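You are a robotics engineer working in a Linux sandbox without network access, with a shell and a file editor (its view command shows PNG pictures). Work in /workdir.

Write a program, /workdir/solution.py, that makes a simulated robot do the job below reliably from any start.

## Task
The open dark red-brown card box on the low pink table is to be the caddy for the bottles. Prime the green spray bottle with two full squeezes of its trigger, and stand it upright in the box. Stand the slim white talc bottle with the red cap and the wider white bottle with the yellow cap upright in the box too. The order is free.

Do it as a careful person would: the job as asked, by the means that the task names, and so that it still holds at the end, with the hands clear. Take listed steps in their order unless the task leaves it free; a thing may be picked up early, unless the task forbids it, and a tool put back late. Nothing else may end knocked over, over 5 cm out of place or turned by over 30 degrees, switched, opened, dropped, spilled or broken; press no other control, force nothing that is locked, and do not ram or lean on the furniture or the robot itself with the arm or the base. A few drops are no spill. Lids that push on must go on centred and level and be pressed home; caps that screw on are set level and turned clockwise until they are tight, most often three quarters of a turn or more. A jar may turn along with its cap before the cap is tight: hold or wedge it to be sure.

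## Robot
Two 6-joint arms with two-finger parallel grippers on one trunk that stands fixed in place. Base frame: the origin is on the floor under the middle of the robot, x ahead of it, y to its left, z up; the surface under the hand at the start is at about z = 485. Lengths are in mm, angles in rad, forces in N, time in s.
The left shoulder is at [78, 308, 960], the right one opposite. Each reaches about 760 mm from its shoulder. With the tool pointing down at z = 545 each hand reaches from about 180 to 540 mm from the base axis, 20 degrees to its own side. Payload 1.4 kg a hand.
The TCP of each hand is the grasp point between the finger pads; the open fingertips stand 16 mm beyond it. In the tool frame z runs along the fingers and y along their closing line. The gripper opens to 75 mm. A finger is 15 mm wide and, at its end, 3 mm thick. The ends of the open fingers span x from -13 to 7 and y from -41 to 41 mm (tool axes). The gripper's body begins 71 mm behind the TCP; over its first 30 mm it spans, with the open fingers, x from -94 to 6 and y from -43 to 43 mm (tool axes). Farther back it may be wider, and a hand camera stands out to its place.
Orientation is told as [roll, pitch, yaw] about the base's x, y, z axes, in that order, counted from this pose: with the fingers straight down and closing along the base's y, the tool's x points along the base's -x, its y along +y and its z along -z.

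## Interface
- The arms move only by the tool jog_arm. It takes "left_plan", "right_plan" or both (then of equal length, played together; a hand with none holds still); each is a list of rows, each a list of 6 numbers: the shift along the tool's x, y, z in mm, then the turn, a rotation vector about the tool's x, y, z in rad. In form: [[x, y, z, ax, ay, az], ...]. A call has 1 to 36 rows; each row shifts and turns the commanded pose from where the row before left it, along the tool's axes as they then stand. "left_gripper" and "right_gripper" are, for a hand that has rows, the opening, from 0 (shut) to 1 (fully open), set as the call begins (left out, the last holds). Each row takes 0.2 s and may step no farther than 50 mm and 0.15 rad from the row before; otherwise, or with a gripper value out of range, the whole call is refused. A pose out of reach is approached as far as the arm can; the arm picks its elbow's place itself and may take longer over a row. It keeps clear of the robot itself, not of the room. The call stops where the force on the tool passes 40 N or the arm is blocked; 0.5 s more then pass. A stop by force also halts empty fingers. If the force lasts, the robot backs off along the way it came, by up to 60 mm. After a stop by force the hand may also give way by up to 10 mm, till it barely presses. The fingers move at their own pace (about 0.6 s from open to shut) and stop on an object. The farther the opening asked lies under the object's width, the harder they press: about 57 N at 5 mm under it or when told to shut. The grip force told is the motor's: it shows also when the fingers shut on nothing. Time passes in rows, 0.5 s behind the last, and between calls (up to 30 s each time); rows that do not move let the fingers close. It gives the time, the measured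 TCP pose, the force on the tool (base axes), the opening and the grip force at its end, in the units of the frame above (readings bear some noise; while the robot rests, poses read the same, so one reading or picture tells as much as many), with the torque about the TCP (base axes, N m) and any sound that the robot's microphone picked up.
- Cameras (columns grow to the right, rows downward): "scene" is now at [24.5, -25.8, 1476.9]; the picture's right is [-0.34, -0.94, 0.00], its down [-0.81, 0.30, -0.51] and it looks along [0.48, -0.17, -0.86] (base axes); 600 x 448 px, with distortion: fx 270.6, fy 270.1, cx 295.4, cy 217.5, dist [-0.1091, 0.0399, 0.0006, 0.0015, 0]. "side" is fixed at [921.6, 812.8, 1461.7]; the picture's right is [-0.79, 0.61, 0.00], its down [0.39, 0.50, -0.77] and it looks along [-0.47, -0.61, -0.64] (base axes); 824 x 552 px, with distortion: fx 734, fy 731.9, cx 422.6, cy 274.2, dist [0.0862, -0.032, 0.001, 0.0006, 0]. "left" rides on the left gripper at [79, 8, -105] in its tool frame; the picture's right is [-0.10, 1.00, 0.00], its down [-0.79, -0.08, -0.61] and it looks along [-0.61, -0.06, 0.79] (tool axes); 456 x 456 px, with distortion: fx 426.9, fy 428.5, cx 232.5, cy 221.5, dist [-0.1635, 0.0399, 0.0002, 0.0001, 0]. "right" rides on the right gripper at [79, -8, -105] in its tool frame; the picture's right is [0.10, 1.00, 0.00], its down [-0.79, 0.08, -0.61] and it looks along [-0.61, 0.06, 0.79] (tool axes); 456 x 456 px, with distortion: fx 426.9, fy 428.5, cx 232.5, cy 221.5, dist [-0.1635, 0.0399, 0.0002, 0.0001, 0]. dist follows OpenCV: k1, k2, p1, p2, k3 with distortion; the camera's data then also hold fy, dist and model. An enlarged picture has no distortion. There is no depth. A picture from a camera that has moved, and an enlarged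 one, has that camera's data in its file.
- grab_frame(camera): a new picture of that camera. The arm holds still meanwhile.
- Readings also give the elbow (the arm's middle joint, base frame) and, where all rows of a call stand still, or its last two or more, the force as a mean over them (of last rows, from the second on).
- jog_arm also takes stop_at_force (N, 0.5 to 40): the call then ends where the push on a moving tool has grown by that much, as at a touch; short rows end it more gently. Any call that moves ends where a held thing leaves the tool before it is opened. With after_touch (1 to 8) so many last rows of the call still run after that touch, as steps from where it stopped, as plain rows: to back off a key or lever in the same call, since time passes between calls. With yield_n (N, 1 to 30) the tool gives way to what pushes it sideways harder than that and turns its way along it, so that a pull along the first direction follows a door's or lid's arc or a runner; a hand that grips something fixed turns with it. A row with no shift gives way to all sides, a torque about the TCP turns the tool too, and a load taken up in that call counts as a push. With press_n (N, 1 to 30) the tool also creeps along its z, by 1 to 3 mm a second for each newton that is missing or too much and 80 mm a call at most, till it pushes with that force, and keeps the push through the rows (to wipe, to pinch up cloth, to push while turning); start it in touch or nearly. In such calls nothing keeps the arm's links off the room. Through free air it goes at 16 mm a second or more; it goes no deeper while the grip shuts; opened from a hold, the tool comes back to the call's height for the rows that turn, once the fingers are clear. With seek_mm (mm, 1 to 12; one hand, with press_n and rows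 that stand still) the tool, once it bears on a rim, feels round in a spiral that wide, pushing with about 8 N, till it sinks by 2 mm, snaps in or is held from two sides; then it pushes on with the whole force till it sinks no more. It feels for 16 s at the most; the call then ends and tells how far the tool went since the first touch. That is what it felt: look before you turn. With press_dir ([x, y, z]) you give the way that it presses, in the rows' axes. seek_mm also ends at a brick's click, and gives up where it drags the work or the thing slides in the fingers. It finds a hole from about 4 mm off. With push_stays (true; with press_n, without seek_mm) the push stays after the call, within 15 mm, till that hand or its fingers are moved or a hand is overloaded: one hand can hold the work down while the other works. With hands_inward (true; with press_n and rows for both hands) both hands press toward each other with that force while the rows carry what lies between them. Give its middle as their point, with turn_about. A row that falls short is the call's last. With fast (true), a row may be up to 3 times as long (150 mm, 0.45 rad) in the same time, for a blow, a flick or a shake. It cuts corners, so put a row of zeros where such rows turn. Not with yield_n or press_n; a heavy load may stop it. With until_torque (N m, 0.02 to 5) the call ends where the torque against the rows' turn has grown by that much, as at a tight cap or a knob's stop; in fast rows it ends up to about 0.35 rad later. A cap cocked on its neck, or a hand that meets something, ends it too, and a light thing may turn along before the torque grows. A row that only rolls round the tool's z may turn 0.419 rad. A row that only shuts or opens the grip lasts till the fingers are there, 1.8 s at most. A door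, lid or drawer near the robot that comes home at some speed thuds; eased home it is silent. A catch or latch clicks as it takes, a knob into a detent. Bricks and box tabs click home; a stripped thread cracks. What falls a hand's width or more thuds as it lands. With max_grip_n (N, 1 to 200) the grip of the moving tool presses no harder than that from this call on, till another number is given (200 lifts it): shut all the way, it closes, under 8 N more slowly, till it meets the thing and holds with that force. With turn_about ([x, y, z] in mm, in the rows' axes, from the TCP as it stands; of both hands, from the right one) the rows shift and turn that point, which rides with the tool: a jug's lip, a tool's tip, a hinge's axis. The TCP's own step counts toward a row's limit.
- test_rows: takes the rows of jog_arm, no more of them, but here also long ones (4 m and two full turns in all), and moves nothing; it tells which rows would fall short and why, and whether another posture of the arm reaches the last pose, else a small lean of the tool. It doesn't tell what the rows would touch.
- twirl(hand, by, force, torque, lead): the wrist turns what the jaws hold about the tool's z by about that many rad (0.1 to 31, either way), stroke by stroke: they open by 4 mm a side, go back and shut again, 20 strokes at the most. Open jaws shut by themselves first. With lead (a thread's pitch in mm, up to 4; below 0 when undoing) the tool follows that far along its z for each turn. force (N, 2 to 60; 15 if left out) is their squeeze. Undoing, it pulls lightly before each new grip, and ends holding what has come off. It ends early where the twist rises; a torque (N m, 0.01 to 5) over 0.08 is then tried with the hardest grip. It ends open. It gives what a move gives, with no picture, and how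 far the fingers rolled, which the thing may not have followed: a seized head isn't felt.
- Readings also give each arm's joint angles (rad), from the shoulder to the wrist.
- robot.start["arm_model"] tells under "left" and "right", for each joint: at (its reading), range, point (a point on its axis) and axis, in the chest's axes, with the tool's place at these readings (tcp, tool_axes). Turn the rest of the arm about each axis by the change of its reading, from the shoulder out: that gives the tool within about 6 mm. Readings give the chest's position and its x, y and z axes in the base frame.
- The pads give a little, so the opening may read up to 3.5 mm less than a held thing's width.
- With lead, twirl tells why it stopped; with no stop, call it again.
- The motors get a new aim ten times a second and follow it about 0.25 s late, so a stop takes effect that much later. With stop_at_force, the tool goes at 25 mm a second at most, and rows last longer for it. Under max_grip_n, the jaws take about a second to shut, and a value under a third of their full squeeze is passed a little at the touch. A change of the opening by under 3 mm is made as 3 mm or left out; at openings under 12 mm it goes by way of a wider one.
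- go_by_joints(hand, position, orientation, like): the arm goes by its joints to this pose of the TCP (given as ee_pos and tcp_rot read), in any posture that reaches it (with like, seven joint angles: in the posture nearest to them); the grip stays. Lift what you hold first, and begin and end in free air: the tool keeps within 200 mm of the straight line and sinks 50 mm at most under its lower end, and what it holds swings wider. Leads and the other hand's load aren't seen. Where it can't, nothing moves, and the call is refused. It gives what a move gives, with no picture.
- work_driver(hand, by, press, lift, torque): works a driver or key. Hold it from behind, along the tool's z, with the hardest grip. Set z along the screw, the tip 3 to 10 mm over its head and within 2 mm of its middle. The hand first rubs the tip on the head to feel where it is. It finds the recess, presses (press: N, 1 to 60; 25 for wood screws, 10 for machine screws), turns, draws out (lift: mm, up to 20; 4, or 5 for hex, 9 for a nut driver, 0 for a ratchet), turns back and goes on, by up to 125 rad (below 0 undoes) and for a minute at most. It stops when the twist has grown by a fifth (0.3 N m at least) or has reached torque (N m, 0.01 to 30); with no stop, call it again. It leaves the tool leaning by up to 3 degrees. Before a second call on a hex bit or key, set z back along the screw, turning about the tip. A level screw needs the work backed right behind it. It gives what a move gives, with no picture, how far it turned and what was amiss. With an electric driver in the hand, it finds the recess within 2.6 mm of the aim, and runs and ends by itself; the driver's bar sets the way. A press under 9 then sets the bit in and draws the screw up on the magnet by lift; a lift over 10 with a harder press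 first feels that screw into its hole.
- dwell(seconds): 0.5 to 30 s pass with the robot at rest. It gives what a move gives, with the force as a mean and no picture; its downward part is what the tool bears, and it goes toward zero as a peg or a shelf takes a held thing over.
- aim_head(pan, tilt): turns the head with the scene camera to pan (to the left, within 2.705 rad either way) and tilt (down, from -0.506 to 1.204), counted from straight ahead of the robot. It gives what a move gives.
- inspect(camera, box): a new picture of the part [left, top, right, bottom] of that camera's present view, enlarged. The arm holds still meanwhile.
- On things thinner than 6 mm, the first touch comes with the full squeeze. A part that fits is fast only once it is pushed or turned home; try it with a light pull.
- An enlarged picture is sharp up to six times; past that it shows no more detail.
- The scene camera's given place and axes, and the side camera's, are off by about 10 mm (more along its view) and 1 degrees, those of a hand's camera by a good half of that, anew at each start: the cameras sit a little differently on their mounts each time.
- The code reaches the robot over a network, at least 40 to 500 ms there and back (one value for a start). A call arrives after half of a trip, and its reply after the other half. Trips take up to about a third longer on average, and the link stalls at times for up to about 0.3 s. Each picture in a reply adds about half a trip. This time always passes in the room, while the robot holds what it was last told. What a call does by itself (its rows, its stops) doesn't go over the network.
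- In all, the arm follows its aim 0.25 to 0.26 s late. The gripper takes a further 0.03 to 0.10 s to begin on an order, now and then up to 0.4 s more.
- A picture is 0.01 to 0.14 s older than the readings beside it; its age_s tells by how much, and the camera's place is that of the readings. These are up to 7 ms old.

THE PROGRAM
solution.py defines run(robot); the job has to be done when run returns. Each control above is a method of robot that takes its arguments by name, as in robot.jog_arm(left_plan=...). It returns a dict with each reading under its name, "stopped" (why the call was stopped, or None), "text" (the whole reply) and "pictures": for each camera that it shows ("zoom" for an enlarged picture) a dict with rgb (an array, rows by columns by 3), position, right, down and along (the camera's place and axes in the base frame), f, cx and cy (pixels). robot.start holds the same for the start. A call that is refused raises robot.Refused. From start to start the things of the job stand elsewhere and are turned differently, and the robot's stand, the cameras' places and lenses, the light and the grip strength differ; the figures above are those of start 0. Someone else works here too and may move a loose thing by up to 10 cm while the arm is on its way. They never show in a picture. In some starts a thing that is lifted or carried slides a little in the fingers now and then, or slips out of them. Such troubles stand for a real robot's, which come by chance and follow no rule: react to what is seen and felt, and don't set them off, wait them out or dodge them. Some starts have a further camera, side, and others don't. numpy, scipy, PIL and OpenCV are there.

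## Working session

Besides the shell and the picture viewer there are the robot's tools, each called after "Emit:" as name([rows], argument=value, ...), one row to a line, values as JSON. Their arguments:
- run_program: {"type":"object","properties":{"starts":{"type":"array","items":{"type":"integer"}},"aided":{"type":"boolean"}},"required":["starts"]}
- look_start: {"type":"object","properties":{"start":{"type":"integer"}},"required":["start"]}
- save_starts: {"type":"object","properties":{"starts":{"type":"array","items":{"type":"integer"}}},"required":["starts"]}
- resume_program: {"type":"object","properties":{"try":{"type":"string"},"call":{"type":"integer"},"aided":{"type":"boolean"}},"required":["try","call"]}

Start 0 reads:
t: 0.0
left_ee_pos: [372.7, 458.4, 749.2]
left_tcp_rot: [0.005, 0.014, 0.005]
left_wrist_force: [0.4, -0.4, 0.4]
left_wrist_torque: [0.05, 0.02, 0.01]
left_finger_gap: 74.9
left_gripper_force: 0.1
left_joint angles: [-0.415, 0.756, 0.0, 1.761, 0.637, 1.581, -0.408]
left_elbow: [244.0, 381.1, 1151.9]
right_ee_pos: [342.2, -277.7, 806.3]
right_tcp_rot: [0.007, 0.009, -0.002]
right_wrist_force: [0.6, 0.1, 0.3]
right_wrist_torque: [0.04, 0.04, -0.01]
right_finger_gap: 74.9
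right_gripper_force: 0.1
right_joint angles: [0.065, 0.426, 0.0, 2.042, 0.681, 1.564, 0.066]
right_elbow: [189.0, -292.0, 1199.9]
chest position: [-0.0, 0.0, 960.1]
chest axes: [[1.0, -0.0002, 0.0], [0.0002, 1.0, 0.0], [0.0, 0.0, 1.0]]
head pan, tilt: [-0.351, 1.038]
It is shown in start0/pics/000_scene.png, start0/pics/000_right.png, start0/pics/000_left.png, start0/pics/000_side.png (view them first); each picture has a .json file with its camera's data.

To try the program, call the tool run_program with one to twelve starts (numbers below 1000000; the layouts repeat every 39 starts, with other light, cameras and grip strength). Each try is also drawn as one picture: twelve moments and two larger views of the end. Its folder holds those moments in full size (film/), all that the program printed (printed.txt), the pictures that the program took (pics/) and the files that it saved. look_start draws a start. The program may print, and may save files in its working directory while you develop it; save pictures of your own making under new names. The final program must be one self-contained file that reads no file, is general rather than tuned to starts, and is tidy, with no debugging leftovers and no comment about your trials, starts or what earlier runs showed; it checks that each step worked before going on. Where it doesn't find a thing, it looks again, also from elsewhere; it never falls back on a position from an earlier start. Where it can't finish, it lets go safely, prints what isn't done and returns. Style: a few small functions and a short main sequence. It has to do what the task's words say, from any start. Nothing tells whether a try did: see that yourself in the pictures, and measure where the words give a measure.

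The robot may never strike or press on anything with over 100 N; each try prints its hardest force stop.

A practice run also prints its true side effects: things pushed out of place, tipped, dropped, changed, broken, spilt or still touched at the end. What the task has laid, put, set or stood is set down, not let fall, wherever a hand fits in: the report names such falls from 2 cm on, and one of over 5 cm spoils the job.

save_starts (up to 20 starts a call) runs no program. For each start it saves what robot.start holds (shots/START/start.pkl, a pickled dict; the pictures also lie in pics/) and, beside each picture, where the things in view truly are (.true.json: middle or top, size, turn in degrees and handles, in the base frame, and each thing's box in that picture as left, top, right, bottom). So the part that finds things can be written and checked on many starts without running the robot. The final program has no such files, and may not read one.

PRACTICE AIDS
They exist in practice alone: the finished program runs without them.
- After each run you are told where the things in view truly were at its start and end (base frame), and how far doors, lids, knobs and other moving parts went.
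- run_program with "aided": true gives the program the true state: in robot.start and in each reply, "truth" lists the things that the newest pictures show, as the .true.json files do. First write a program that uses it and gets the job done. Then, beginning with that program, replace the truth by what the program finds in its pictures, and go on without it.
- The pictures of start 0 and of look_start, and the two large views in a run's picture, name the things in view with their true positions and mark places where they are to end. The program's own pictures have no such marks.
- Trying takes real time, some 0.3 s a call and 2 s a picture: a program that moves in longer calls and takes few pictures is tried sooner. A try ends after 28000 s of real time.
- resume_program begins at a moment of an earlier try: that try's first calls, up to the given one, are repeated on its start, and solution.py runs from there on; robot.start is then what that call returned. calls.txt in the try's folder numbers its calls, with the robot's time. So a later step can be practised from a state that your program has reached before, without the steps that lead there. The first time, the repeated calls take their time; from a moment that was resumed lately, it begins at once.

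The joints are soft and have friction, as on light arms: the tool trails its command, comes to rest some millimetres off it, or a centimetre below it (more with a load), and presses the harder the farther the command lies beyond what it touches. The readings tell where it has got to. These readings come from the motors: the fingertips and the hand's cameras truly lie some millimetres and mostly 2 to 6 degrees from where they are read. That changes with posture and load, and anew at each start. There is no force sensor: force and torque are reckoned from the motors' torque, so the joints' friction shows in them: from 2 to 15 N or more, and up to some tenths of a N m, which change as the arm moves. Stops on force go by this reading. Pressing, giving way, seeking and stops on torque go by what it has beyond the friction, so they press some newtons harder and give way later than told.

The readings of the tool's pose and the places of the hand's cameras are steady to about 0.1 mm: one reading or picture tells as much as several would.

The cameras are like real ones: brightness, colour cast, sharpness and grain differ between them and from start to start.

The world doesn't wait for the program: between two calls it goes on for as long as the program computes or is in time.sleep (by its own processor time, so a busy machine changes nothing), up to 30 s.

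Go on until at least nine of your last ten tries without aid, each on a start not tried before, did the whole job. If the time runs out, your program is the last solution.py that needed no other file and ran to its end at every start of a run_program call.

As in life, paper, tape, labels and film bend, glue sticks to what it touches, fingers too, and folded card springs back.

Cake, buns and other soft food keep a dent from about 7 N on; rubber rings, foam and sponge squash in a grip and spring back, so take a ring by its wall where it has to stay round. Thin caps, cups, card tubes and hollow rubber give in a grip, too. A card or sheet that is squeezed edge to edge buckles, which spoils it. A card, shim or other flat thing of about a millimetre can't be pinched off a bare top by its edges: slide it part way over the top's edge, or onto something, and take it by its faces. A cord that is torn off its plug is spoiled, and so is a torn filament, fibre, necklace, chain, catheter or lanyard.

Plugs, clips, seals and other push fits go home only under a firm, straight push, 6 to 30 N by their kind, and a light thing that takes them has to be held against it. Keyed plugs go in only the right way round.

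```bash
cd /workdir; ls -laR . | head -50; cat start0/pics/*.json; nproc; free -g; python3 -c "import cv2, scipy, numpy; print(cv2.__version__, scipy.__version__, numpy.__version__)"; pip list 2>/dev/null
```

```text
.:
total 16
drwxr-xr-x  4 agent agent 4096 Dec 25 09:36 .
drwxr-xr-x 22 root  root  4096 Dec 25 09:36 ..
drwxr-xr-x  2 agent agent 4096 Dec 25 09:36 pics
drwxr-xr-x  3 agent agent 4096 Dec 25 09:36 start0

./pics:
total 8
drwxr-xr-x 2 agent agent 4096 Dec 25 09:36 .
drwxr-xr-x 4 agent agent 4096 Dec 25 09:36 ..

./start0:
total 12
drwxr-xr-x 3 agent agent 4096 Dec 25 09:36 .
drwxr-xr-x 4 agent agent 4096 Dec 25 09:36 ..
drwxr-xr-x 2 agent agent 4096 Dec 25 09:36 pics

./start0/pics:
total 1488
drwxr-xr-x 2 agent agent   4096 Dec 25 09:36 .
drwxr-xr-x 3 agent agent   4096 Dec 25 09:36 ..
-rw-r--r-- 1 agent agent    271 Jan  1  1970 000_left.json
-rw-r--r-- 1 agent agent 235264 Jan  1  1970 000_left.png
-rw-r--r-- 1 agent agent    274 Jan  1  1970 000_right.json
-rw-r--r-- 1 agent agent 263863 Jan  1  1970 000_right.png
-rw-r--r-- 1 agent agent    272 Jan  1  1970 000_scene.json
-rw-r--r-- 1 agent agent 365690 Jan  1  1970 000_scene.png
-rw-r--r-- 1 agent agent    272 Jan  1  1970 000_side.json
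-rw-r--r-- 1 agent agent 625475 Jan  1  1970 000_side.png
{"position": [295.1, 465.2, 856.1], "right": [0.0927, 0.9956, 0.004], "down": [0.7961, -0.0765, 0.6003], "along": [0.598, -0.0525, -0.7998], "f": 426.9, "cx": 232.5, "cy": 221.5, "fy": 428.5, "dist": [-0.1635, 0.0399, 0.0002, 0.0001, 0], "model": "radial", "age_s": 0.08}{"position": [264.2, -285.7, 911.4], "right": [-0.0952, 0.9955, 0.0072], "down": [0.7921, 0.0713, 0.6062], "along": [0.6029, 0.0634, -0.7953], "f": 426.9, "cx": 232.5, "cy": 221.5, "fy": 428.5, "dist": [-0.1635, 0.0399, 0.0002, 0.0001, 0], "model": "radial", "age_s": 0.078}{"position": [24.5, -25.8, 1476.9], "right": [-0.3441, -0.9389, 0.0], "down": [-0.809, 0.2965, -0.5075], "along": [0.4765, -0.1746, -0.8616], "f": 270.6, "cx": 295.4, "cy": 217.5, "fy": 270.1, "dist": [-0.1091, 0.0399, 0.0006, 0.0015, 0], "model": "radial", "age_s": 0.11}{"position": [921.6, 812.8, 1461.7], "right": [-0.7943, 0.6076, 0.0], "down": [0.3861, 0.5047, -0.7722], "along": [-0.4691, -0.6133, -0.6354], "f": 734.0, "cx": 422.6, "cy": 274.2, "fy": 731.9, "dist": [0.0862, -0.032, 0.001, 0.0006, 0], "model": "radial", "age_s": 0.087}2
               total        used        free      shared  buff/cache   available
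Mem:               3           0           3           0           0           3
Swap:              0           0           0
4.12.0 1.16.1 2.3.5
```

View /workdir/start0/pics/000_scene.png

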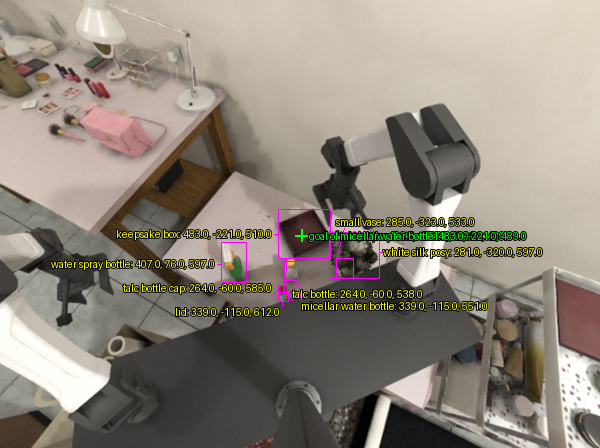

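View /workdir/start0/pics/000_right.png

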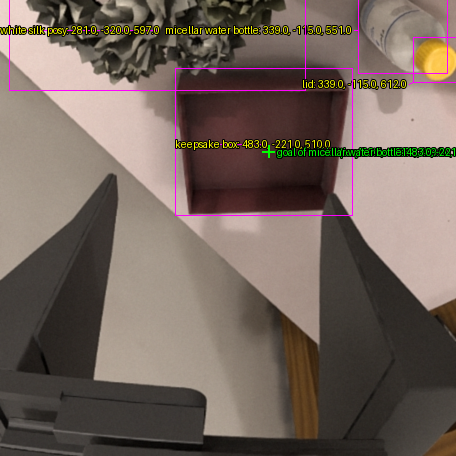

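View /workdir/start0/pics/000_left.png

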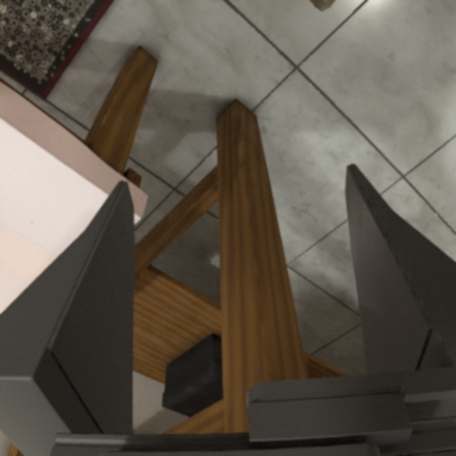

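View /workdir/start0/pics/000_side.png

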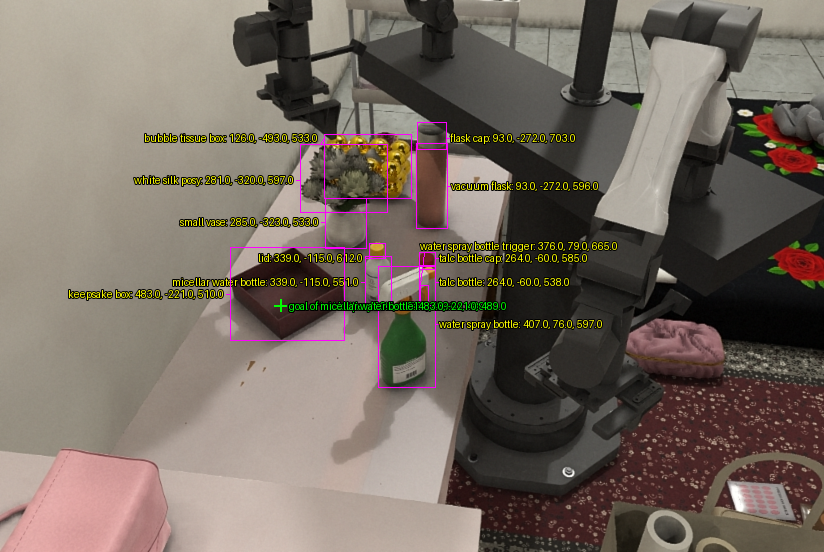

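Emit:
save_starts(starts=[0,1,2,3,4,5,6,7,8,9,10,11,12,13,14,15,16,17,18,19])

```text
shots/0: start.pkl, pics/000_scene.true.json, pics/000_right.true.json, pics/000_left.true.json, pics/000_side.true.json
shots/1: start.pkl, pics/000_scene.true.json, pics/000_right.true.json, pics/000_left.true.json, pics/000_side.true.json
shots/2: start.pkl, pics/000_scene.true.json, pics/000_right.true.json, pics/000_left.true.json, pics/000_side.true.json
shots/3: start.pkl, pics/000_scene.true.json, pics/000_right.true.json, pics/000_left.true.json, pics/000_side.true.json
shots/4: start.pkl, pics/000_scene.true.json, pics/000_right.true.json, pics/000_left.true.json, pics/000_side.true.json
shots/5: start.pkl, pics/000_scene.true.json, pics/000_right.true.json, pics/000_left.true.json, pics/000_side.true.json
shots/6: start.pkl, pics/000_scene.true.json, pics/000_right.true.json, pics/000_left.true.json, pics/000_side.true.json
shots/7: start.pkl, pics/000_scene.true.json, pics/000_right.true.json, pics/000_left.true.json, pics/000_side.true.json
shots/8: start.pkl, pics/000_scene.true.json, pics/000_right.true.json, pics/000_left.true.json, pics/000_side.true.json
shots/9: start.pkl, pics/000_scene.true.json, pics/000_right.true.json, pics/000_left.true.json, pics/000_side.true.json
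shots/10: start.pkl, pics/000_scene.true.json, pics/000_right.true.json, pics/000_left.true.json, pics/000_side.true.json
shots/11: start.pkl, pics/000_scene.true.json, pics/000_right.true.json, pics/000_left.true.json, pics/000_side.true.json
shots/12: start.pkl, pics/000_scene.true.json, pics/000_right.true.json, pics/000_left.true.json, pics/000_side.true.json
shots/13: start.pkl, pics/000_scene.true.json, pics/000_right.true.json, pics/000_left.true.json, pics/000_side.true.json
shots/14: start.pkl, pics/000_scene.true.json, pics/000_right.true.json, pics/000_left.true.json, pics/000_side.true.json
shots/15: start.pkl, pics/000_scene.true.json, pics/000_right.true.json, pics/000_left.true.json, pics/000_side.true.json
shots/16: start.pkl, pics/000_scene.true.json, pics/000_right.true.json, pics/000_left.true.json, pics/000_side.true.json
shots/17: start.pkl, pics/000_scene.true.json, pics/000_right.true.json, pics/000_left.true.json, pics/000_side.true.json
shots/18: start.pkl, pics/000_scene.true.json, pics/000_right.true.json, pics/000_left.true.json, pics/000_side.true.json
shots/19: start.pkl, pics/000_scene.true.json, pics/000_right.true.json, pics/000_left.true.json, pics/000_side.true.json
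```

```bash
cd /workdir; ls -R shots | head -40; cat shots/0/pics/*side.true.json
```

```text
shots:
0
1
10
11
12
13
14
15
16
17
18
19
2
3
4
5
6
7
8
9

shots/0:
pics
start.pkl

shots/0/pics:
000_left.json
000_left.png
000_left.true.json
000_right.json
000_right.png
000_right.true.json
000_scene.json
000_scene.png
000_scene.true.json
000_side.json
000_side.png
000_side.true.json

{"time_s": 0.0, "things": [{"name": "water spray bottle trigger", "centre": [376.0, 79.0, 665.0], "handles": [[369.0, 80.0, 660.0]], "moves": "turns", "axis": [-0.09, -1.0, 0.0], "pivot": [380.0, 79.0, 688.0], "now": -0.0, "shut_open": [0.0, 20.0], "box": [420, 285, 428, 304]}, {"name": "water spray bottle", "centre": [407.0, 76.0, 597.0], "size": [99.0, 52.0, 225.0], "yaw": -5.0, "tilt": 0, "foot_top_z": [485.0, 710.0], "box": [378, 266, 435, 387]}, {"name": "gift case", "top": [483.0, -221.0, 489.0], "size": [144.0, 159.0], "yaw": -174.0}, {"name": "talc bottle", "centre": [264.0, -60.0, 538.0], "size": [30.0, 30.0, 106.0], "yaw": 51.0, "tilt": 0, "foot_top_z": [485.0, 591.0], "box": [419, 265, 435, 305]}, {"name": "micellar water bottle", "centre": [339.0, -115.0, 551.0], "size": [48.0, 48.0, 133.0], "yaw": 30.0, "tilt": 0, "foot_top_z": [485.0, 618.0], "box": [365, 256, 391, 307]}, {"name": "white silk posy", "centre": [281.0, -320.0, 597.0], "size": [161.0, 163.0, 214.0], "yaw": 45.0, "tilt": 0, "foot_top_z": [490.0, 705.0], "box": [300, 144, 387, 212]}, {"name": "lid", "centre": [339.0, -115.0, 612.0], "size": [28.0, 28.0, 18.0], "yaw": 30.0, "tilt": 0, "foot_top_z": [603.0, 621.0], "box": [369, 243, 385, 258]}, {"name": "flask cap", "centre": [93.0, -272.0, 703.0], "size": [61.0, 61.0, 32.0], "yaw": 45.0, "tilt": 0, "foot_top_z": [687.0, 719.0], "box": [417, 122, 446, 149]}, {"name": "small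 vase", "centre": [285.0, -323.0, 533.0], "size": [88.0, 86.0, 96.0], "yaw": 45.0, "tilt": 0, "foot_top_z": [485.0, 581.0], "box": [325, 198, 366, 248]}, {"name": "talc bottle cap", "centre": [264.0, -60.0, 585.0], "size": [30.0, 30.0, 20.0], "yaw": 51.0, "tilt": 0, "foot_top_z": [575.0, 595.0], "box": [419, 252, 435, 269]}, {"name": "vacuum flask", "centre": [93.0, -272.0, 596.0], "size": [66.0, 66.0, 222.0], "yaw": 45.0, "tilt": 0, "foot_top_z": [485.0, 707.0], "box": [416, 143, 447, 228]}, {"name": "keepsake box", "centre": [483.0, -221.0, 510.0], "size": [150.0, 165.0, 50.0], "yaw": -174.0, "tilt": 0, "foot_top_z": [485.0, 535.0], "box": [230, 247, 344, 340]}, {"name": "bubble tissue box", "centre": [126.0, -493.0, 533.0], "size": [139.0, 201.0, 96.0], "yaw": 42.0, "tilt": 0, "foot_top_z": [485.0, 581.0], "box": [324, 134, 411, 198]}]}
```

Emit:
save_starts(starts=[20,21,22,23,24,25,26,27,28,29,30,31,32,33,34,35,36,37,38,39])

```text
shots/20: start.pkl, pics/000_scene.true.json, pics/000_right.true.json, pics/000_left.true.json, pics/000_side.true.json
shots/21: start.pkl, pics/000_scene.true.json, pics/000_right.true.json, pics/000_left.true.json, pics/000_side.true.json
shots/22: start.pkl, pics/000_scene.true.json, pics/000_right.true.json, pics/000_left.true.json, pics/000_side.true.json
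shots/23: start.pkl, pics/000_scene.true.json, pics/000_right.true.json, pics/000_left.true.json, pics/000_side.true.json
shots/24: start.pkl, pics/000_scene.true.json, pics/000_right.true.json, pics/000_left.true.json, pics/000_side.true.json
shots/25: start.pkl, pics/000_scene.true.json, pics/000_right.true.json, pics/000_left.true.json, pics/000_side.true.json
shots/26: start.pkl, pics/000_scene.true.json, pics/000_right.true.json, pics/000_left.true.json, pics/000_side.true.json
shots/27: start.pkl, pics/000_scene.true.json, pics/000_right.true.json, pics/000_left.true.json, pics/000_side.true.json
shots/28: start.pkl, pics/000_scene.true.json, pics/000_right.true.json, pics/000_left.true.json, pics/000_side.true.json
shots/29: start.pkl, pics/000_scene.true.json, pics/000_right.true.json, pics/000_left.true.json, pics/000_side.true.json
shots/30: start.pkl, pics/000_scene.true.json, pics/000_right.true.json, pics/000_left.true.json, pics/000_side.true.json
shots/31: start.pkl, pics/000_scene.true.json, pics/000_right.true.json, pics/000_left.true.json, pics/000_side.true.json
shots/32: start.pkl, pics/000_scene.true.json, pics/000_right.true.json, pics/000_left.true.json, pics/000_side.true.json
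shots/33: start.pkl, pics/000_scene.true.json, pics/000_right.true.json, pics/000_left.true.json, pics/000_side.true.json
shots/34: start.pkl, pics/000_scene.true.json, pics/000_right.true.json, pics/000_left.true.json, pics/000_side.true.json
shots/35: start.pkl, pics/000_scene.true.json, pics/000_right.true.json, pics/000_left.true.json, pics/000_side.true.json
shots/36: start.pkl, pics/000_scene.true.json, pics/000_right.true.json, pics/000_left.true.json, pics/000_side.true.json
shots/37: start.pkl, pics/000_scene.true.json, pics/000_right.true.json, pics/000_left.true.json, pics/000_side.true.json
shots/38: start.pkl, pics/000_scene.true.json, pics/000_right.true.json, pics/000_left.true.json, pics/000_side.true.json
shots/39: start.pkl, pics/000_scene.true.json, pics/000_right.true.json, pics/000_left.true.json, pics/000_side.true.json
```

```bash
cd /workdir; cat > dump.py <<'E'
import json,pickle,glob,sys
import numpy as np
def truth(s):
    T={}
    for f in glob.glob(f'shots/{s}/pics/*.true.json'):
        for t in json.load(open(f))['things']: T[t['name']]=t
    return T
if __name__=='__main__':
  for s in range(40):
    try: st=pickle.load(open(f'shots/{s}/start.pkl','rb'))
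    except Exception as e: print(s,e); continue
    T=truth(s)
    print('---',s,list(st['pictures']),st['left_ee_pos'],st['right_ee_pos'],st.get('chest position'),st.get('head pan, tilt'))
    for n,t in T.items():
        if n in('lid','talc bottle cap','gift case','flask cap'):continue
        print('    ',n,t.get('centre'),t.get('size'),t.get('yaw'), t.get('handles',''))
E
python3 dump.py | head -230; python3 -c "
import pickle
st=pickle.load(open('shots/0/start.pkl','rb'))
for k,v in st.items():
    if k!='pictures': print(k,':',v)
print({k:v for k,v in st['pictures']['scene'].items() if k!='rgb'})
"
```

```text
--- 0 ['scene', 'right', 'left', 'side'] [372.7, 458.4, 749.2] [342.2, -277.7, 806.3] [-0.0, 0.0, 960.1] [-0.351, 1.038]
     water spray bottle trigger [376.0, 79.0, 665.0] None None [[369.0, 80.0, 660.0]]
     water spray bottle [407.0, 76.0, 597.0] [99.0, 52.0, 225.0] -5.0 
     talc bottle [264.0, -60.0, 538.0] [30.0, 30.0, 106.0] 51.0 
     micellar water bottle [339.0, -115.0, 551.0] [48.0, 48.0, 133.0] 30.0 
     white silk posy [281.0, -320.0, 597.0] [161.0, 163.0, 214.0] 45.0 
     small vase [285.0, -323.0, 533.0] [88.0, 86.0, 96.0] 45.0 
     vacuum flask [93.0, -272.0, 596.0] [66.0, 66.0, 222.0] 45.0 
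     keepsake box [483.0, -221.0, 510.0] [150.0, 165.0, 50.0] -174.0 
     bubble tissue box [126.0, -493.0, 533.0] [139.0, 201.0, 96.0] 42.0 
--- 1 ['scene', 'right', 'left', 'side'] [377.6, 119.9, 840.5] [366.3, -148.4, 833.3] [-0.1, -0.2, 960.1] [0.314, 1.182]
     water spray bottle trigger [407.0, 110.0, 665.0] None None [[414.0, 113.0, 660.0]]
     water spray bottle [378.0, 101.0, 597.0] [99.0, 52.0, 225.0] -161.0 
     talc bottle [284.0, -153.0, 538.0] [30.0, 30.0, 106.0] 104.0 
     micellar water bottle [369.0, -155.0, 551.0] [48.0, 48.0, 133.0] -122.0 
     white silk posy [525.0, -231.0, 597.0] [161.0, 163.0, 214.0] 90.0 
     vacuum flask [358.0, -330.0, 596.0] [66.0, 66.0, 222.0] 90.0 
     small vase [530.0, -230.0, 533.0] [88.0, 86.0, 96.0] 90.0 
     keepsake box [620.0, 24.0, 510.0] [150.0, 165.0, 50.0] 179.0 
--- 2 ['scene', 'right', 'left', 'side'] [414.1, 186.1, 781.0] [434.5, -175.6, 734.7] [0.1, -0.0, 959.9] [-0.293, 1.166]
     water spray bottle trigger [427.0, 119.0, 665.0] None None [[430.0, 113.0, 660.0]]
     water spray bottle [414.0, 146.0, 597.0] [99.0, 52.0, 225.0] 116.0 
     talc bottle [263.0, -98.0, 538.0] [30.0, 30.0, 106.0] -71.0 
     micellar water bottle [393.0, 24.0, 551.0] [48.0, 48.0, 133.0] 41.0 
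     white silk posy [292.0, -308.0, 597.0] [161.0, 163.0, 214.0] 45.0 
     keepsake box [559.0, -125.0, 510.0] [150.0, 165.0, 50.0] 48.0 
     small vase [296.0, -312.0, 533.0] [88.0, 86.0, 96.0] 45.0 
     vacuum flask [104.0, -261.0, 596.0] [66.0, 66.0, 222.0] 45.0 
--- 3 ['scene', 'right', 'left', 'side'] [384.2, 94.5, 788.6] [359.5, -165.8, 764.8] [-0.0, 0.1, 959.9] [-0.106, 1.15]
     water spray bottle trigger [462.0, 196.0, 665.0] None None [[469.0, 199.0, 660.0]]
     water spray bottle [434.0, 184.0, 597.0] [99.0, 52.0, 225.0] -156.0 
     talc bottle [272.0, -114.0, 538.0] [30.0, 30.0, 106.0] 50.0 
     micellar water bottle [412.0, -18.0, 551.0] [48.0, 48.0, 133.0] 121.0 
     white silk posy [298.0, -303.0, 597.0] [161.0, 163.0, 214.0] 45.0 
     small vase [302.0, -306.0, 533.0] [88.0, 86.0, 96.0] 45.0 
     vacuum flask [110.0, -255.0, 596.0] [66.0, 66.0, 222.0] 45.0 
     keepsake box [566.0, -176.0, 510.0] [150.0, 165.0, 50.0] 64.0 
     bubble tissue box [143.0, -476.0, 533.0] [139.0, 201.0, 96.0] 42.0 
--- 4 ['scene', 'right', 'left', 'side'] [285.4, 316.7, 836.4] [269.4, 36.7, 749.0] [0.0, -0.1, 960.1] [0.426, 1.201]
     water spray bottle trigger [317.0, 413.0, 665.0] None None [[324.0, 413.0, 660.0]]
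     water spray bottle [286.0, 418.0, 597.0] [99.0, 52.0, 225.0] 172.0 
     talc bottle [225.0, -13.0, 538.0] [30.0, 30.0, 106.0] -46.0 
     micellar water bottle [264.0, 189.0, 551.0] [48.0, 48.0, 133.0] -144.0 
     white silk posy [425.0, 13.0, 597.0] [161.0, 163.0, 214.0] 90.0 
     vacuum flask [258.0, -86.0, 596.0] [66.0, 66.0, 222.0] 90.0 
     small vase [430.0, 14.0, 533.0] [88.0, 86.0, 96.0] 90.0 
     bubble tissue box [438.0, -218.0, 533.0] [139.0, 201.0, 96.0] 87.0 
     keepsake box [480.0, 334.0, 510.0] [150.0, 165.0, 50.0] 71.0 
--- 5 ['scene', 'right', 'left', 'side'] [413.7, 150.6, 793.1] [366.9, -146.7, 769.3] [-0.2, -0.1, 960.0] [-0.291, 1.171]
     water spray bottle trigger [491.0, 107.0, 665.0] None None [[485.0, 104.0, 660.0]]
     water spray bottle [517.0, 123.0, 597.0] [99.0, 52.0, 225.0] 31.0 
     talc bottle [423.0, -24.0, 538.0] [30.0, 30.0, 106.0] -64.0 
     micellar water bottle [363.0, 51.0, 551.0] [48.0, 48.0, 133.0] -68.0 
     white silk posy [396.0, -255.0, 597.0] [161.0, 163.0, 214.0] 45.0 
     vacuum flask [208.0, -208.0, 596.0] [66.0, 66.0, 222.0] 45.0 
     small vase [400.0, -259.0, 533.0] [88.0, 86.0, 96.0] 45.0 
     keepsake box [581.0, -81.0, 510.0] [150.0, 165.0, 50.0] -143.0 
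     bubble tissue box [242.0, -429.0, 533.0] [139.0, 201.0, 96.0] 42.0 
--- 6 ['scene', 'right', 'left', 'side'] [393.8, 55.3, 735.4] [399.2, -329.3, 758.3] [0.0, -0.0, 959.9] [0.129, 1.201]
     water spray bottle trigger [437.0, -64.0, 665.0] None None [[433.0, -69.0, 660.0]]
     water spray bottle [456.0, -40.0, 597.0] [99.0, 52.0, 225.0] 51.0 
     talc bottle [266.0, -171.0, 538.0] [30.0, 30.0, 106.0] -113.0 
     micellar water bottle [337.0, -84.0, 551.0] [48.0, 48.0, 133.0] 163.0 
     white silk posy [303.0, -369.0, 597.0] [161.0, 163.0, 214.0] 45.0 
     small vase [307.0, -372.0, 533.0] [88.0, 86.0, 96.0] 45.0 
     keepsake box [609.0, -217.0, 510.0] [150.0, 165.0, 50.0] -131.0 
     bubble tissue box [148.0, -542.0, 533.0] [139.0, 201.0, 96.0] 42.0 
--- 7 ['scene', 'right', 'left', 'side'] [416.0, 158.9, 737.0] [371.1, -187.3, 812.2] [0.0, -0.1, 960.1] [0.218, 0.956]
     water spray bottle trigger [661.0, 111.0, 665.0] None None [[664.0, 106.0, 660.0]]
     water spray bottle [644.0, 137.0, 597.0] [99.0, 52.0, 225.0] 123.0 
     talc bottle [467.0, -30.0, 538.0] [30.0, 30.0, 106.0] 159.0 
     micellar water bottle [388.0, -49.0, 551.0] [48.0, 48.0, 133.0] -42.0 
     white silk posy [411.0, -271.0, 597.0] [161.0, 163.0, 214.0] 45.0 
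     vacuum flask [223.0, -223.0, 596.0] [66.0, 66.0, 222.0] 45.0 
     small vase [416.0, -274.0, 533.0] [88.0, 86.0, 96.0] 45.0 
     keepsake box [566.0, -157.0, 510.0] [150.0, 165.0, 50.0] -151.0 
     bubble tissue box [257.0, -444.0, 533.0] [139.0, 201.0, 96.0] 42.0 
--- 8 ['scene', 'right', 'left', 'side'] [336.7, 522.9, 776.1] [346.1, -192.7, 780.0] [-0.0, 0.1, 960.0] [0.014, 1.189]
     water spray bottle trigger [581.0, 154.0, 665.0] None None [[577.0, 159.0, 660.0]]
     water spray bottle [600.0, 129.0, 597.0] [99.0, 52.0, 225.0] -54.0 
     talc bottle [307.0, -122.0, 538.0] [30.0, 30.0, 106.0] -21.0 
     micellar water bottle [535.0, 33.0, 551.0] [48.0, 48.0, 133.0] 176.0 
     white silk posy [406.0, -195.0, 597.0] [161.0, 163.0, 214.0] 45.0 
     vacuum flask [218.0, -147.0, 596.0] [66.0, 66.0, 222.0] 45.0 
     small vase [410.0, -198.0, 533.0] [88.0, 86.0, 96.0] 45.0 
     bubble tissue box [252.0, -368.0, 533.0] [139.0, 201.0, 96.0] 42.0 
     keepsake box [678.0, -83.0, 510.0] [150.0, 165.0, 50.0] -77.0 
--- 9 ['scene', 'right', 'left', 'side'] [370.0, 142.6, 812.0] [337.3, -205.1, 801.5] [0.1, -0.0, 960.2] [-0.01, 1.201]
     water spray bottle trigger [330.0, 57.0, 665.0] None None [[328.0, 50.0, 660.0]]
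     water spray bottle [342.0, 85.0, 597.0] [99.0, 52.0, 225.0] 67.0 
     talc bottle [244.0, -94.0, 538.0] [30.0, 30.0, 106.0] -41.0 
     micellar water bottle [365.0, -31.0, 551.0] [48.0, 48.0, 133.0] -63.0 
     white silk posy [340.0, -260.0, 597.0] [161.0, 163.0, 214.0] 45.0 
     small vase [344.0, -264.0, 533.0] [88.0, 86.0, 96.0] 45.0 
     vacuum flask [152.0, -213.0, 596.0] [66.0, 66.0, 222.0] 45.0 
     keepsake box [549.0, -126.0, 510.0] [150.0, 165.0, 50.0] 96.0 
     bubble tissue box [186.0, -433.0, 533.0] [139.0, 201.0, 96.0] 42.0 
--- 10 ['scene', 'right', 'left', 'side'] [413.7, 268.5, 842.7] [366.1, -151.1, 837.9] [0.1, -0.0, 959.9] [-0.159, 1.019]
     water spray bottle trigger [629.0, 131.0, 665.0] None None [[630.0, 124.0, 660.0]]
     water spray bottle [621.0, 161.0, 597.0] [99.0, 52.0, 225.0] 105.0 
     talc bottle [450.0, -44.0, 538.0] [30.0, 30.0, 106.0] 118.0 
     micellar water bottle [433.0, 110.0, 551.0] [48.0, 48.0, 133.0] -178.0 
     white silk posy [475.0, -196.0, 597.0] [161.0, 163.0, 214.0] 45.0 
     vacuum flask [287.0, -149.0, 596.0] [66.0, 66.0, 222.0] 45.0 
     small vase [479.0, -200.0, 533.0] [88.0, 86.0, 96.0] 45.0 
     bubble tissue box [321.0, -369.0, 533.0] [139.0, 201.0, 96.0] 42.0 
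     keepsake box [600.0, -23.0, 510.0] [150.0, 165.0, 50.0] -44.0 
--- 11 ['scene', 'right', 'left', 'side'] [378.0, 193.4, 811.2] [368.8, -145.1, 815.9] [-0.1, -0.1, 960.1] [0.283, 1.147]
     water spray bottle trigger [402.0, 197.0, 665.0] None None [[401.0, 204.0, 660.0]]
     water spray bottle [404.0, 166.0, 597.0] [99.0, 52.0, 225.0] -85.0 
     talc bottle [325.0, -211.0, 538.0] [30.0, 30.0, 106.0] -149.0 
     micellar water bottle [288.0, -27.0, 551.0] [48.0, 48.0, 133.0] -163.0 
     white silk posy [525.0, -203.0, 597.0] [161.0, 163.0, 214.0] 90.0 
     vacuum flask [358.0, -302.0, 596.0] [66.0, 66.0, 222.0] 90.0 
     small vase [530.0, -202.0, 533.0] [88.0, 86.0, 96.0] 90.0 
     keepsake box [620.0, -18.0, 510.0] [150.0, 165.0, 50.0] 89.0 
     bubble tissue box [538.0, -434.0, 533.0] [139.0, 201.0, 96.0] 87.0 
--- 12 ['scene', 'right', 'left', 'side'] [334.3, 520.6, 806.7] [364.2, -154.9, 841.4] [0.0, -0.1, 960.1] [-0.148, 0.998]
     water spray bottle trigger [590.0, 195.0, 665.0] None None [[590.0, 201.0, 660.0]]
     water spray bottle [589.0, 164.0, 597.0] [99.0, 52.0, 225.0] -92.0 
     talc bottle [511.0, -48.0, 538.0] [30.0, 30.0, 106.0] 33.0 
     micellar water bottle [495.0, 71.0, 551.0] [48.0, 48.0, 133.0] -170.0 
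     white silk posy [469.0, -258.0, 597.0] [161.0, 163.0, 214.0] 45.0 
     vacuum flask [281.0, -210.0, 596.0] [66.0, 66.0, 222.0] 45.0 
     small vase [473.0, -261.0, 533.0] [88.0, 86.0, 96.0] 45.0 
     bubble tissue box [315.0, -431.0, 533.0] [139.0, 201.0, 96.0] 42.0 
     keepsake box [626.0, -143.0, 510.0] [150.0, 165.0, 50.0] 147.0 
--- 13 ['scene', 'right', 'left', 'side'] [446.7, 204.6, 796.6] [429.2, -209.7, 836.9] [0.0, -0.0, 960.0] [-0.401, 1.168]
     water spray bottle trigger [600.0, 97.0, 665.0] None None [[606.0, 99.0, 660.0]]
     water spray bottle [572.0, 86.0, 597.0] [99.0, 52.0, 225.0] -159.0 
     talc bottle [276.0, -2.0, 538.0] [30.0, 30.0, 106.0] -134.0 
     micellar water bottle [306.0, 74.0, 551.0] [48.0, 48.0, 133.0] -62.0 
     white silk posy [314.0, -244.0, 597.0] [161.0, 163.0, 214.0] 45.0 
     small vase [318.0, -248.0, 533.0] [88.0, 86.0, 96.0] 45.0 
     vacuum flask [126.0, -197.0, 596.0] [66.0, 66.0, 222.0] 45.0 
     keepsake box [631.0, -93.0, 510.0] [150.0, 165.0, 50.0] 68.0 
--- 14 ['scene', 'right', 'left', 'side'] [422.1, 145.6, 736.7] [358.6, -164.8, 802.3] [0.0, 0.0, 959.8] [0.038, 1.169]
     water spray bottle trigger [522.0, 54.0, 665.0] None None [[528.0, 57.0, 660.0]]
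     water spray bottle [496.0, 37.0, 597.0] [99.0, 52.0, 225.0] -147.0 
     talc bottle [382.0, -146.0, 538.0] [30.0, 30.0, 106.0] -161.0 
     micellar water bottle [397.0, -4.0, 551.0] [48.0, 48.0, 133.0] 16.0 
     white silk posy [317.0, -283.0, 597.0] [161.0, 163.0, 214.0] 45.0 
     small vase [322.0, -286.0, 533.0] [88.0, 86.0, 96.0] 45.0 
     vacuum flask [129.0, -235.0, 596.0] [66.0, 66.0, 222.0] 45.0 
     keepsake box [585.0, -114.0, 510.0] [150.0, 165.0, 50.0] -92.0 
     bubble tissue box [163.0, -456.0, 533.0] [139.0, 201.0, 96.0] 42.0 
--- 15 ['scene', 'right', 'left', 'side'] [365.8, 153.5, 768.9] [420.1, -196.0, 783.9] [0.0, -0.0, 959.8] [-0.293, 1.201]
     water spray bottle trigger [389.0, 152.0, 665.0] None None [[395.0, 157.0, 660.0]]
     water spray bottle [365.0, 134.0, 597.0] [99.0, 52.0, 225.0] -143.0 
     talc bottle [387.0, -159.0, 538.0] [30.0, 30.0, 106.0] -75.0 
     micellar water bottle [322.0, -92.0, 551.0] [48.0, 48.0, 133.0] 19.0 
     white silk posy [525.0, -247.0, 597.0] [161.0, 163.0, 214.0] 90.0 
     vacuum flask [358.0, -346.0, 596.0] [66.0, 66.0, 222.0] 90.0 
     small vase [530.0, -246.0, 533.0] [88.0, 86.0, 96.0] 90.0 
     keepsake box [571.0, 48.0, 510.0] [150.0, 165.0, 50.0] 16.0 
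     bubble tissue box [538.0, -478.0, 533.0] [139.0, 201.0, 96.0] 87.0 
--- 16 ['scene', 'right', 'left', 'side'] [389.7, 67.9, 754.5] [379.7, -244.6, 802.0] [0.0, -0.1, 960.0] [-0.124, 1.005]
     water spray bottle trigger [338.0, 84.0, 665.0] None None [[331.0, 85.0, 660.0]]
     water spray bottle [368.0, 80.0, 597.0] [99.0, 52.0, 225.0] -8.0 
     talc bottle [248.0, -182.0, 538.0] [30.0, 30.0, 106.0] -132.0 
     micellar water bottle [445.0, -6.0, 551.0] [48.0, 48.0, 133.0] -102.0 
     white silk posy [314.0, -287.0, 597.0] [161.0, 163.0, 214.0] 45.0 
     small vase [318.0, -290.0, 533.0] [88.0, 86.0, 96.0] 45.0 
     keepsake box [543.0, -192.0, 510.0] [150.0, 165.0, 50.0] -130.0 
     bubble tissue box [160.0, -460.0, 533.0] [139.0, 201.0, 96.0] 42.0 
--- 17 ['scene', 'right', 'left', 'side'] [377.8, 121.9, 815.3] [453.7, -268.9, 818.2] [0.1, 0.1, 960.1] [-0.309, 1.126]
     water spray bottle trigger [624.0, 86.0, 665.0] None None [[622.0, 92.0, 660.0]]
     water spray bottle [634.0, 57.0, 597.0] [99.0, 52.0, 225.0] -70.0 
     talc bottle [438.0, -49.0, 538.0] [30.0, 30.0, 106.0] 55.0 
     micellar water bottle [400.0, 18.0, 551.0] [48.0, 48.0, 133.0] -42.0 
     white silk posy [419.0, -279.0, 597.0] [161.0, 163.0, 214.0] 45.0 
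     small vase [424.0, -282.0, 533.0] [88.0, 86.0, 96.0] 45.0 
     vacuum flask [231.0, -231.0, 596.0] [66.0, 66.0, 222.0] 45.0 
     bubble tissue box [265.0, -452.0, 533.0] [139.0, 201.0, 96.0] 42.0 
     keepsake box [680.0, -151.0, 510.0] [150.0, 165.0, 50.0] -43.0 
--- 18 ['scene', 'right', 'left', 'side'] [458.9, 295.1, 776.7] [372.3, -124.8, 750.1] [0.2, -0.1, 960.1] [-0.138, 1.107]
     water spray bottle trigger [340.0, 236.0, 665.0] None None [[337.0, 242.0, 660.0]]
     water spray bottle [355.0, 209.0, 597.0] [99.0, 52.0, 225.0] -61.0 
     talc bottle [333.0, -47.0, 538.0] [30.0, 30.0, 106.0] 125.0 
     micellar water bottle [254.0, -100.0, 551.0] [48.0, 48.0, 133.0] -20.0 
     white silk posy [475.0, -214.0, 597.0] [161.0, 163.0, 214.0] 90.0 
     vacuum flask [308.0, -313.0, 596.0] [66.0, 66.0, 222.0] 90.0 
     small vase [480.0, -213.0, 533.0] [88.0, 86.0, 96.0] 90.0 
     keepsake box [629.0, 13.0, 510.0] [150.0, 165.0, 50.0] 171.0 
     bubble tissue box [488.0, -445.0, 533.0] [139.0, 201.0, 96.0] 87.0 
--- 19 ['scene', 'right', 'left', 'side'] [382.6, 98.9, 779.8] [378.7, -276.7, 786.8] [0.1, 0.0, 959.8] [0.003, 1.201]
     water spray bottle trigger [477.0, -9.0, 665.0] None None [[479.0, -16.0, 660.0]]
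     water spray bottle [466.0, 19.0, 597.0] [99.0, 52.0, 225.0] 110.0 
     talc bottle [402.0, -188.0, 538.0] [30.0, 30.0, 106.0] 122.0 
     micellar water bottle [453.0, -102.0, 551.0] [48.0, 48.0, 133.0] 40.0 
     white silk posy [451.0, -311.0, 597.0] [161.0, 163.0, 214.0] 45.0 
     vacuum flask [263.0, -263.0, 596.0] [66.0, 66.0, 222.0] 45.0 
     small vase [455.0, -314.0, 533.0] [88.0, 86.0, 96.0] 45.0 
     bubble tissue box [297.0, -484.0, 533.0] [139.0, 201.0, 96.0] 42.0 
     keepsake box [658.0, -149.0, 510.0] [150.0, 165.0, 50.0] 122.0 
--- 20 ['scene', 'right', 'left', 'side'] [396.5, 334.5, 782.1] [330.6, -42.7, 825.0] [-0.2, 0.0, 960.0] [0.593, 1.192]
     water spray bottle trigger [250.0, 353.0, 665.0] None None [[245.0, 349.0, 660.0]]
     water spray bottle [277.0, 369.0, 597.0] [99.0, 52.0, 225.0] 31.0 
     talc bottle [294.0, -96.0, 538.0] [30.0, 30.0, 106.0] -6.0 
     micellar water bottle [255.0, 72.0, 551.0] [48.0, 48.0, 133.0] -9.0 
     white silk posy [425.0, -116.0, 597.0] [161.0, 163.0, 214.0] 90.0 
     vacuum flask [258.0, -216.0, 596.0] [66.0, 66.0, 222.0] 90.0 
     small vase [430.0, -116.0, 533.0] [88.0, 86.0, 96.0] 90.0 
     keepsake box [556.0, 96.0, 510.0] [150.0, 165.0, 50.0] -123.0 
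     bubble tissue box [438.0, -348.0, 533.0] [139.0, 201.0, 96.0] 87.0 
--- 21 ['scene', 'right', 'left', 'side'] [342.7, 506.6, 754.3] [339.5, -204.8, 762.7] [-0.1, 0.2, 960.0] [-0.314, 1.033]
     water spray bottle trigger [414.0, 153.0, 665.0] None None [[410.0, 158.0, 660.0]]
     water spray bottle [430.0, 127.0, 597.0] [99.0, 52.0, 225.0] -58.0 
     talc bottle [301.0, -66.0, 538.0] [30.0, 30.0, 106.0] 64.0 
     micellar water bottle [402.0, -69.0, 551.0] [48.0, 48.0, 133.0] 128.0 
     white silk posy [347.0, -253.0, 597.0] [161.0, 163.0, 214.0] 45.0 
     small vase [351.0, -257.0, 533.0] [88.0, 86.0, 96.0] 45.0 
     vacuum flask [159.0, -206.0, 596.0] [66.0, 66.0, 222.0] 45.0 
     bubble tissue box [193.0, -426.0, 533.0] [139.0, 201.0, 96.0] 42.0 
     keepsake box [568.0, -110.0, 510.0] [150.0, 165.0, 50.0] 127.0 
--- 22 ['scene', 'right', 'left', 'side'] [402.9, 160.4, 746.3] [361.4, -160.0, 775.2] [0.1, 0.1, 960.0] [0.079, 1.178]
     water spray bottle trigger [582.0, 115.0, 665.0] None None [[575.0, 112.0, 660.0]]
     water spray bottle [608.0, 129.0, 597.0] [99.0, 52.0, 225.0] 28.0 
     talc bottle [440.0, 7.0, 538.0] [30.0, 30.0, 106.0] 73.0 
     micellar water bottle [506.0, 70.0, 551.0] [48.0, 48.0, 133.0] 35.0 
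     white silk posy [484.0, -188.0, 597.0] [161.0, 163.0, 214.0] 45.0 
     vacuum flask [296.0, -140.0, 596.0] [66.0, 66.0, 222.0] 45.0 
     small vase [488.0, -191.0, 533.0] [88.0, 86.0, 96.0] 45.0 
     bubble tissue box [329.0, -361.0, 533.0] [139.0, 201.0, 96.0] 42.0 
     keepsake box [661.0, -67.0, 510.0] [150.0, 165.0, 50.0] -82.0 
--- 23 ['scene', 'right', 'left', 'side'] [332.6, 43.5, 796.4] [407.9, -244.9, 799.5] [-0.1, -0.0, 959.8] [-0.101, 1.014]
     water spray bottle trigger [405.0, 165.0, 665.0] None None [[400.0, 170.0, 660.0]]
     water spray bottle [428.0, 144.0, 597.0] [99.0, 52.0, 225.0] -43.0 
     talc bottle [301.0, -125.0, 538.0] [30.0, 30.0, 106.0] 140.0 
     micellar water bottle [309.0, -12.0, 551.0] [48.0, 48.0, 133.0] -141.0 
stopped : None
text : t: 0.0
left_ee_pos: [372.7, 458.4, 749.2]
left_tcp_rot: [0.005, 0.014, 0.005]
left_wrist_force: [0.4, -0.4, 0.4]
left_wrist_torque: [0.05, 0.02, 0.01]
left_finger_gap: 74.9
left_gripper_force: 0.1
left_joint angles: [-0.415, 0.756, 0.0, 1.761, 0.637, 1.581, -0.408]
left_elbow: [244.0, 381.1, 1151.9]
right_ee_pos: [342.2, -277.7, 806.3]
right_tcp_rot: [0.007, 0.009, -0.002]
right_wrist_force: [0.6, 0.1, 0.3]
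right_wrist_torque: [0.04, 0.04, -0.01]
right_finger_gap: 74.9
right_gripper_force: 0.1
right_joint angles: [0.065, 0.426, 0.0, 2.042, 0.681, 1.564, 0.066]
right_elbow: [189.0, -292.0, 1199.9]
chest position: [-0.0, 0.0, 960.1]
chest axes: [[1.0, -0.0002, 0.0], [0.0002, 1.0, 0.0], [0.0, 0.0, 1.0]]
head pan, tilt: [-0.351, 1.038]
t : 0.0
left_ee_pos : [372.7, 458.4, 749.2]
left_tcp_rot : [0.005, 0.014, 0.005]
left_wrist_force : [0.4, -0.4, 0.4]
left_wrist_torque : [0.05, 0.02, 0.01]
left_finger_gap : 74.9
left_gripper_force : 0.1
left_joint angles : [-0.415, 0.756, 0.0, 1.761, 0.637, 1.581, -0.408]
left_elbow : [244.0, 381.1, 1151.9]
right_ee_pos : [342.2, -277.7, 806.3]
right_tcp_rot : [0.007, 0.009, -0.002]
right_wrist_force : [0.6, 0.1, 0.3]
right_wrist_torque : [0.04, 0.04, -0.01]
right_finger_gap : 74.9
right_gripper_force : 0.1
right_joint angles : [0.065, 0.426, 0.0, 2.042, 0.681, 1.564, 0.066]
right_elbow : [189.0, -292.0, 1199.9]
chest position : [-0.0, 0.0, 960.1]
chest axes : [[1.0, -0.0002, 0.0], [0.0002, 1.0, 0.0], [0.0, 0.0, 1.0]]
head pan, tilt : [-0.351, 1.038]
arm_model : {'left': {'at': [-0.41452, 0.7552, 0.0, 1.76104, 0.63652, 1.58144, -0.40893], 'range': [[-2.58309, 3.01942], [-1.53589, 2.05949], [0.0, 0.0], [0.03491, 3.05433], [-1.53589, 1.53589], [0.03491, 3.10669], [-2.05949, 2.05949]], 'point': [[60.0, 300.0, -40.9], [78.3, 308.0, 0.0], [78.3, 308.0, 0.0], [243.9, 380.9, 192.2], [419.7, 458.3, 28.7], [455.1, 473.9, -45.7], [418.5, 458.2, -80.6]], 'axis': [[0.0, 0.0, -1.0], [-0.4028, 0.9153, 0.0], [0.0, 0.0, 0.0], [-0.4028, 0.9153, 0.0], [-0.4028, 0.9153, 0.0], [0.9152, 0.4028, -0.0111], [0.0145, -0.0053, 0.9999]], 'slides': [False, False, False, False, False, False, False], 'tcp': [372.6, 458.6, -210.9], 'tool_axes': [[-0.9999, -0.0057, 0.0144], [-0.0056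, 1.0, 0.0054], [-0.0145, 0.0053, -0.9999]]}, 'right': {'at': [0.0651, 0.42621, 0.0, 2.04151, 0.68155, 1.56364, 0.06632], 'range': [[-2.58309, 3.01942], [-1.53589, 2.05949], [0.0, 0.0], [0.03491, 3.05433], [-1.53589, 1.53589], [0.03491, 3.10669], [-2.05949, 2.05949]], 'point': [[60.0, -300.0, -40.9], [80.0, -298.7, 0.0], [80.0, -298.7, 0.0], [188.9, -291.6, 240.4], [388.2, -278.6, 86.4], [427.1, -276.1, 12.1], [387.4, -278.4, -22.9]], 'axis': [[0.0, 0.0, 1.0], [-0.0651, 0.9979, 0.0], [0.0, 0.0, 0.0], [-0.0651, 0.9979, 0.0], [-0.0651, 0.9979, 0.0], [-0.9979, -0.0651, 0.0077], [-0.0081, 0.0067, -0.9999]], 'slides': [False, False, False, False, False, False, False], 'tcp': [342.3, -277.5, -153.6], 'tool_axes': [[-1.0, 0.0012, 0.0081], [0.0013, 1.0, 0.0067], [-0.0081, 0.0067, -0.9999]]}}
{'position': array([  24.5,  -25.8, 1476.9]), 'right': array([-0.3441, -0.9389,  0.    ]), 'down': array([-0.809 ,  0.2965, -0.5075]), 'along': array([ 0.4765, -0.1746, -0.8616]), 'f': 270.6, 'cx': 295.4, 'cy': 217.5, 'fy': 270.1, 'dist': array([-0.1091,  0.0399,  0.0006,  0.0015,  0.    ]), 'model': 'radial', 'age_s': 0.11}
```

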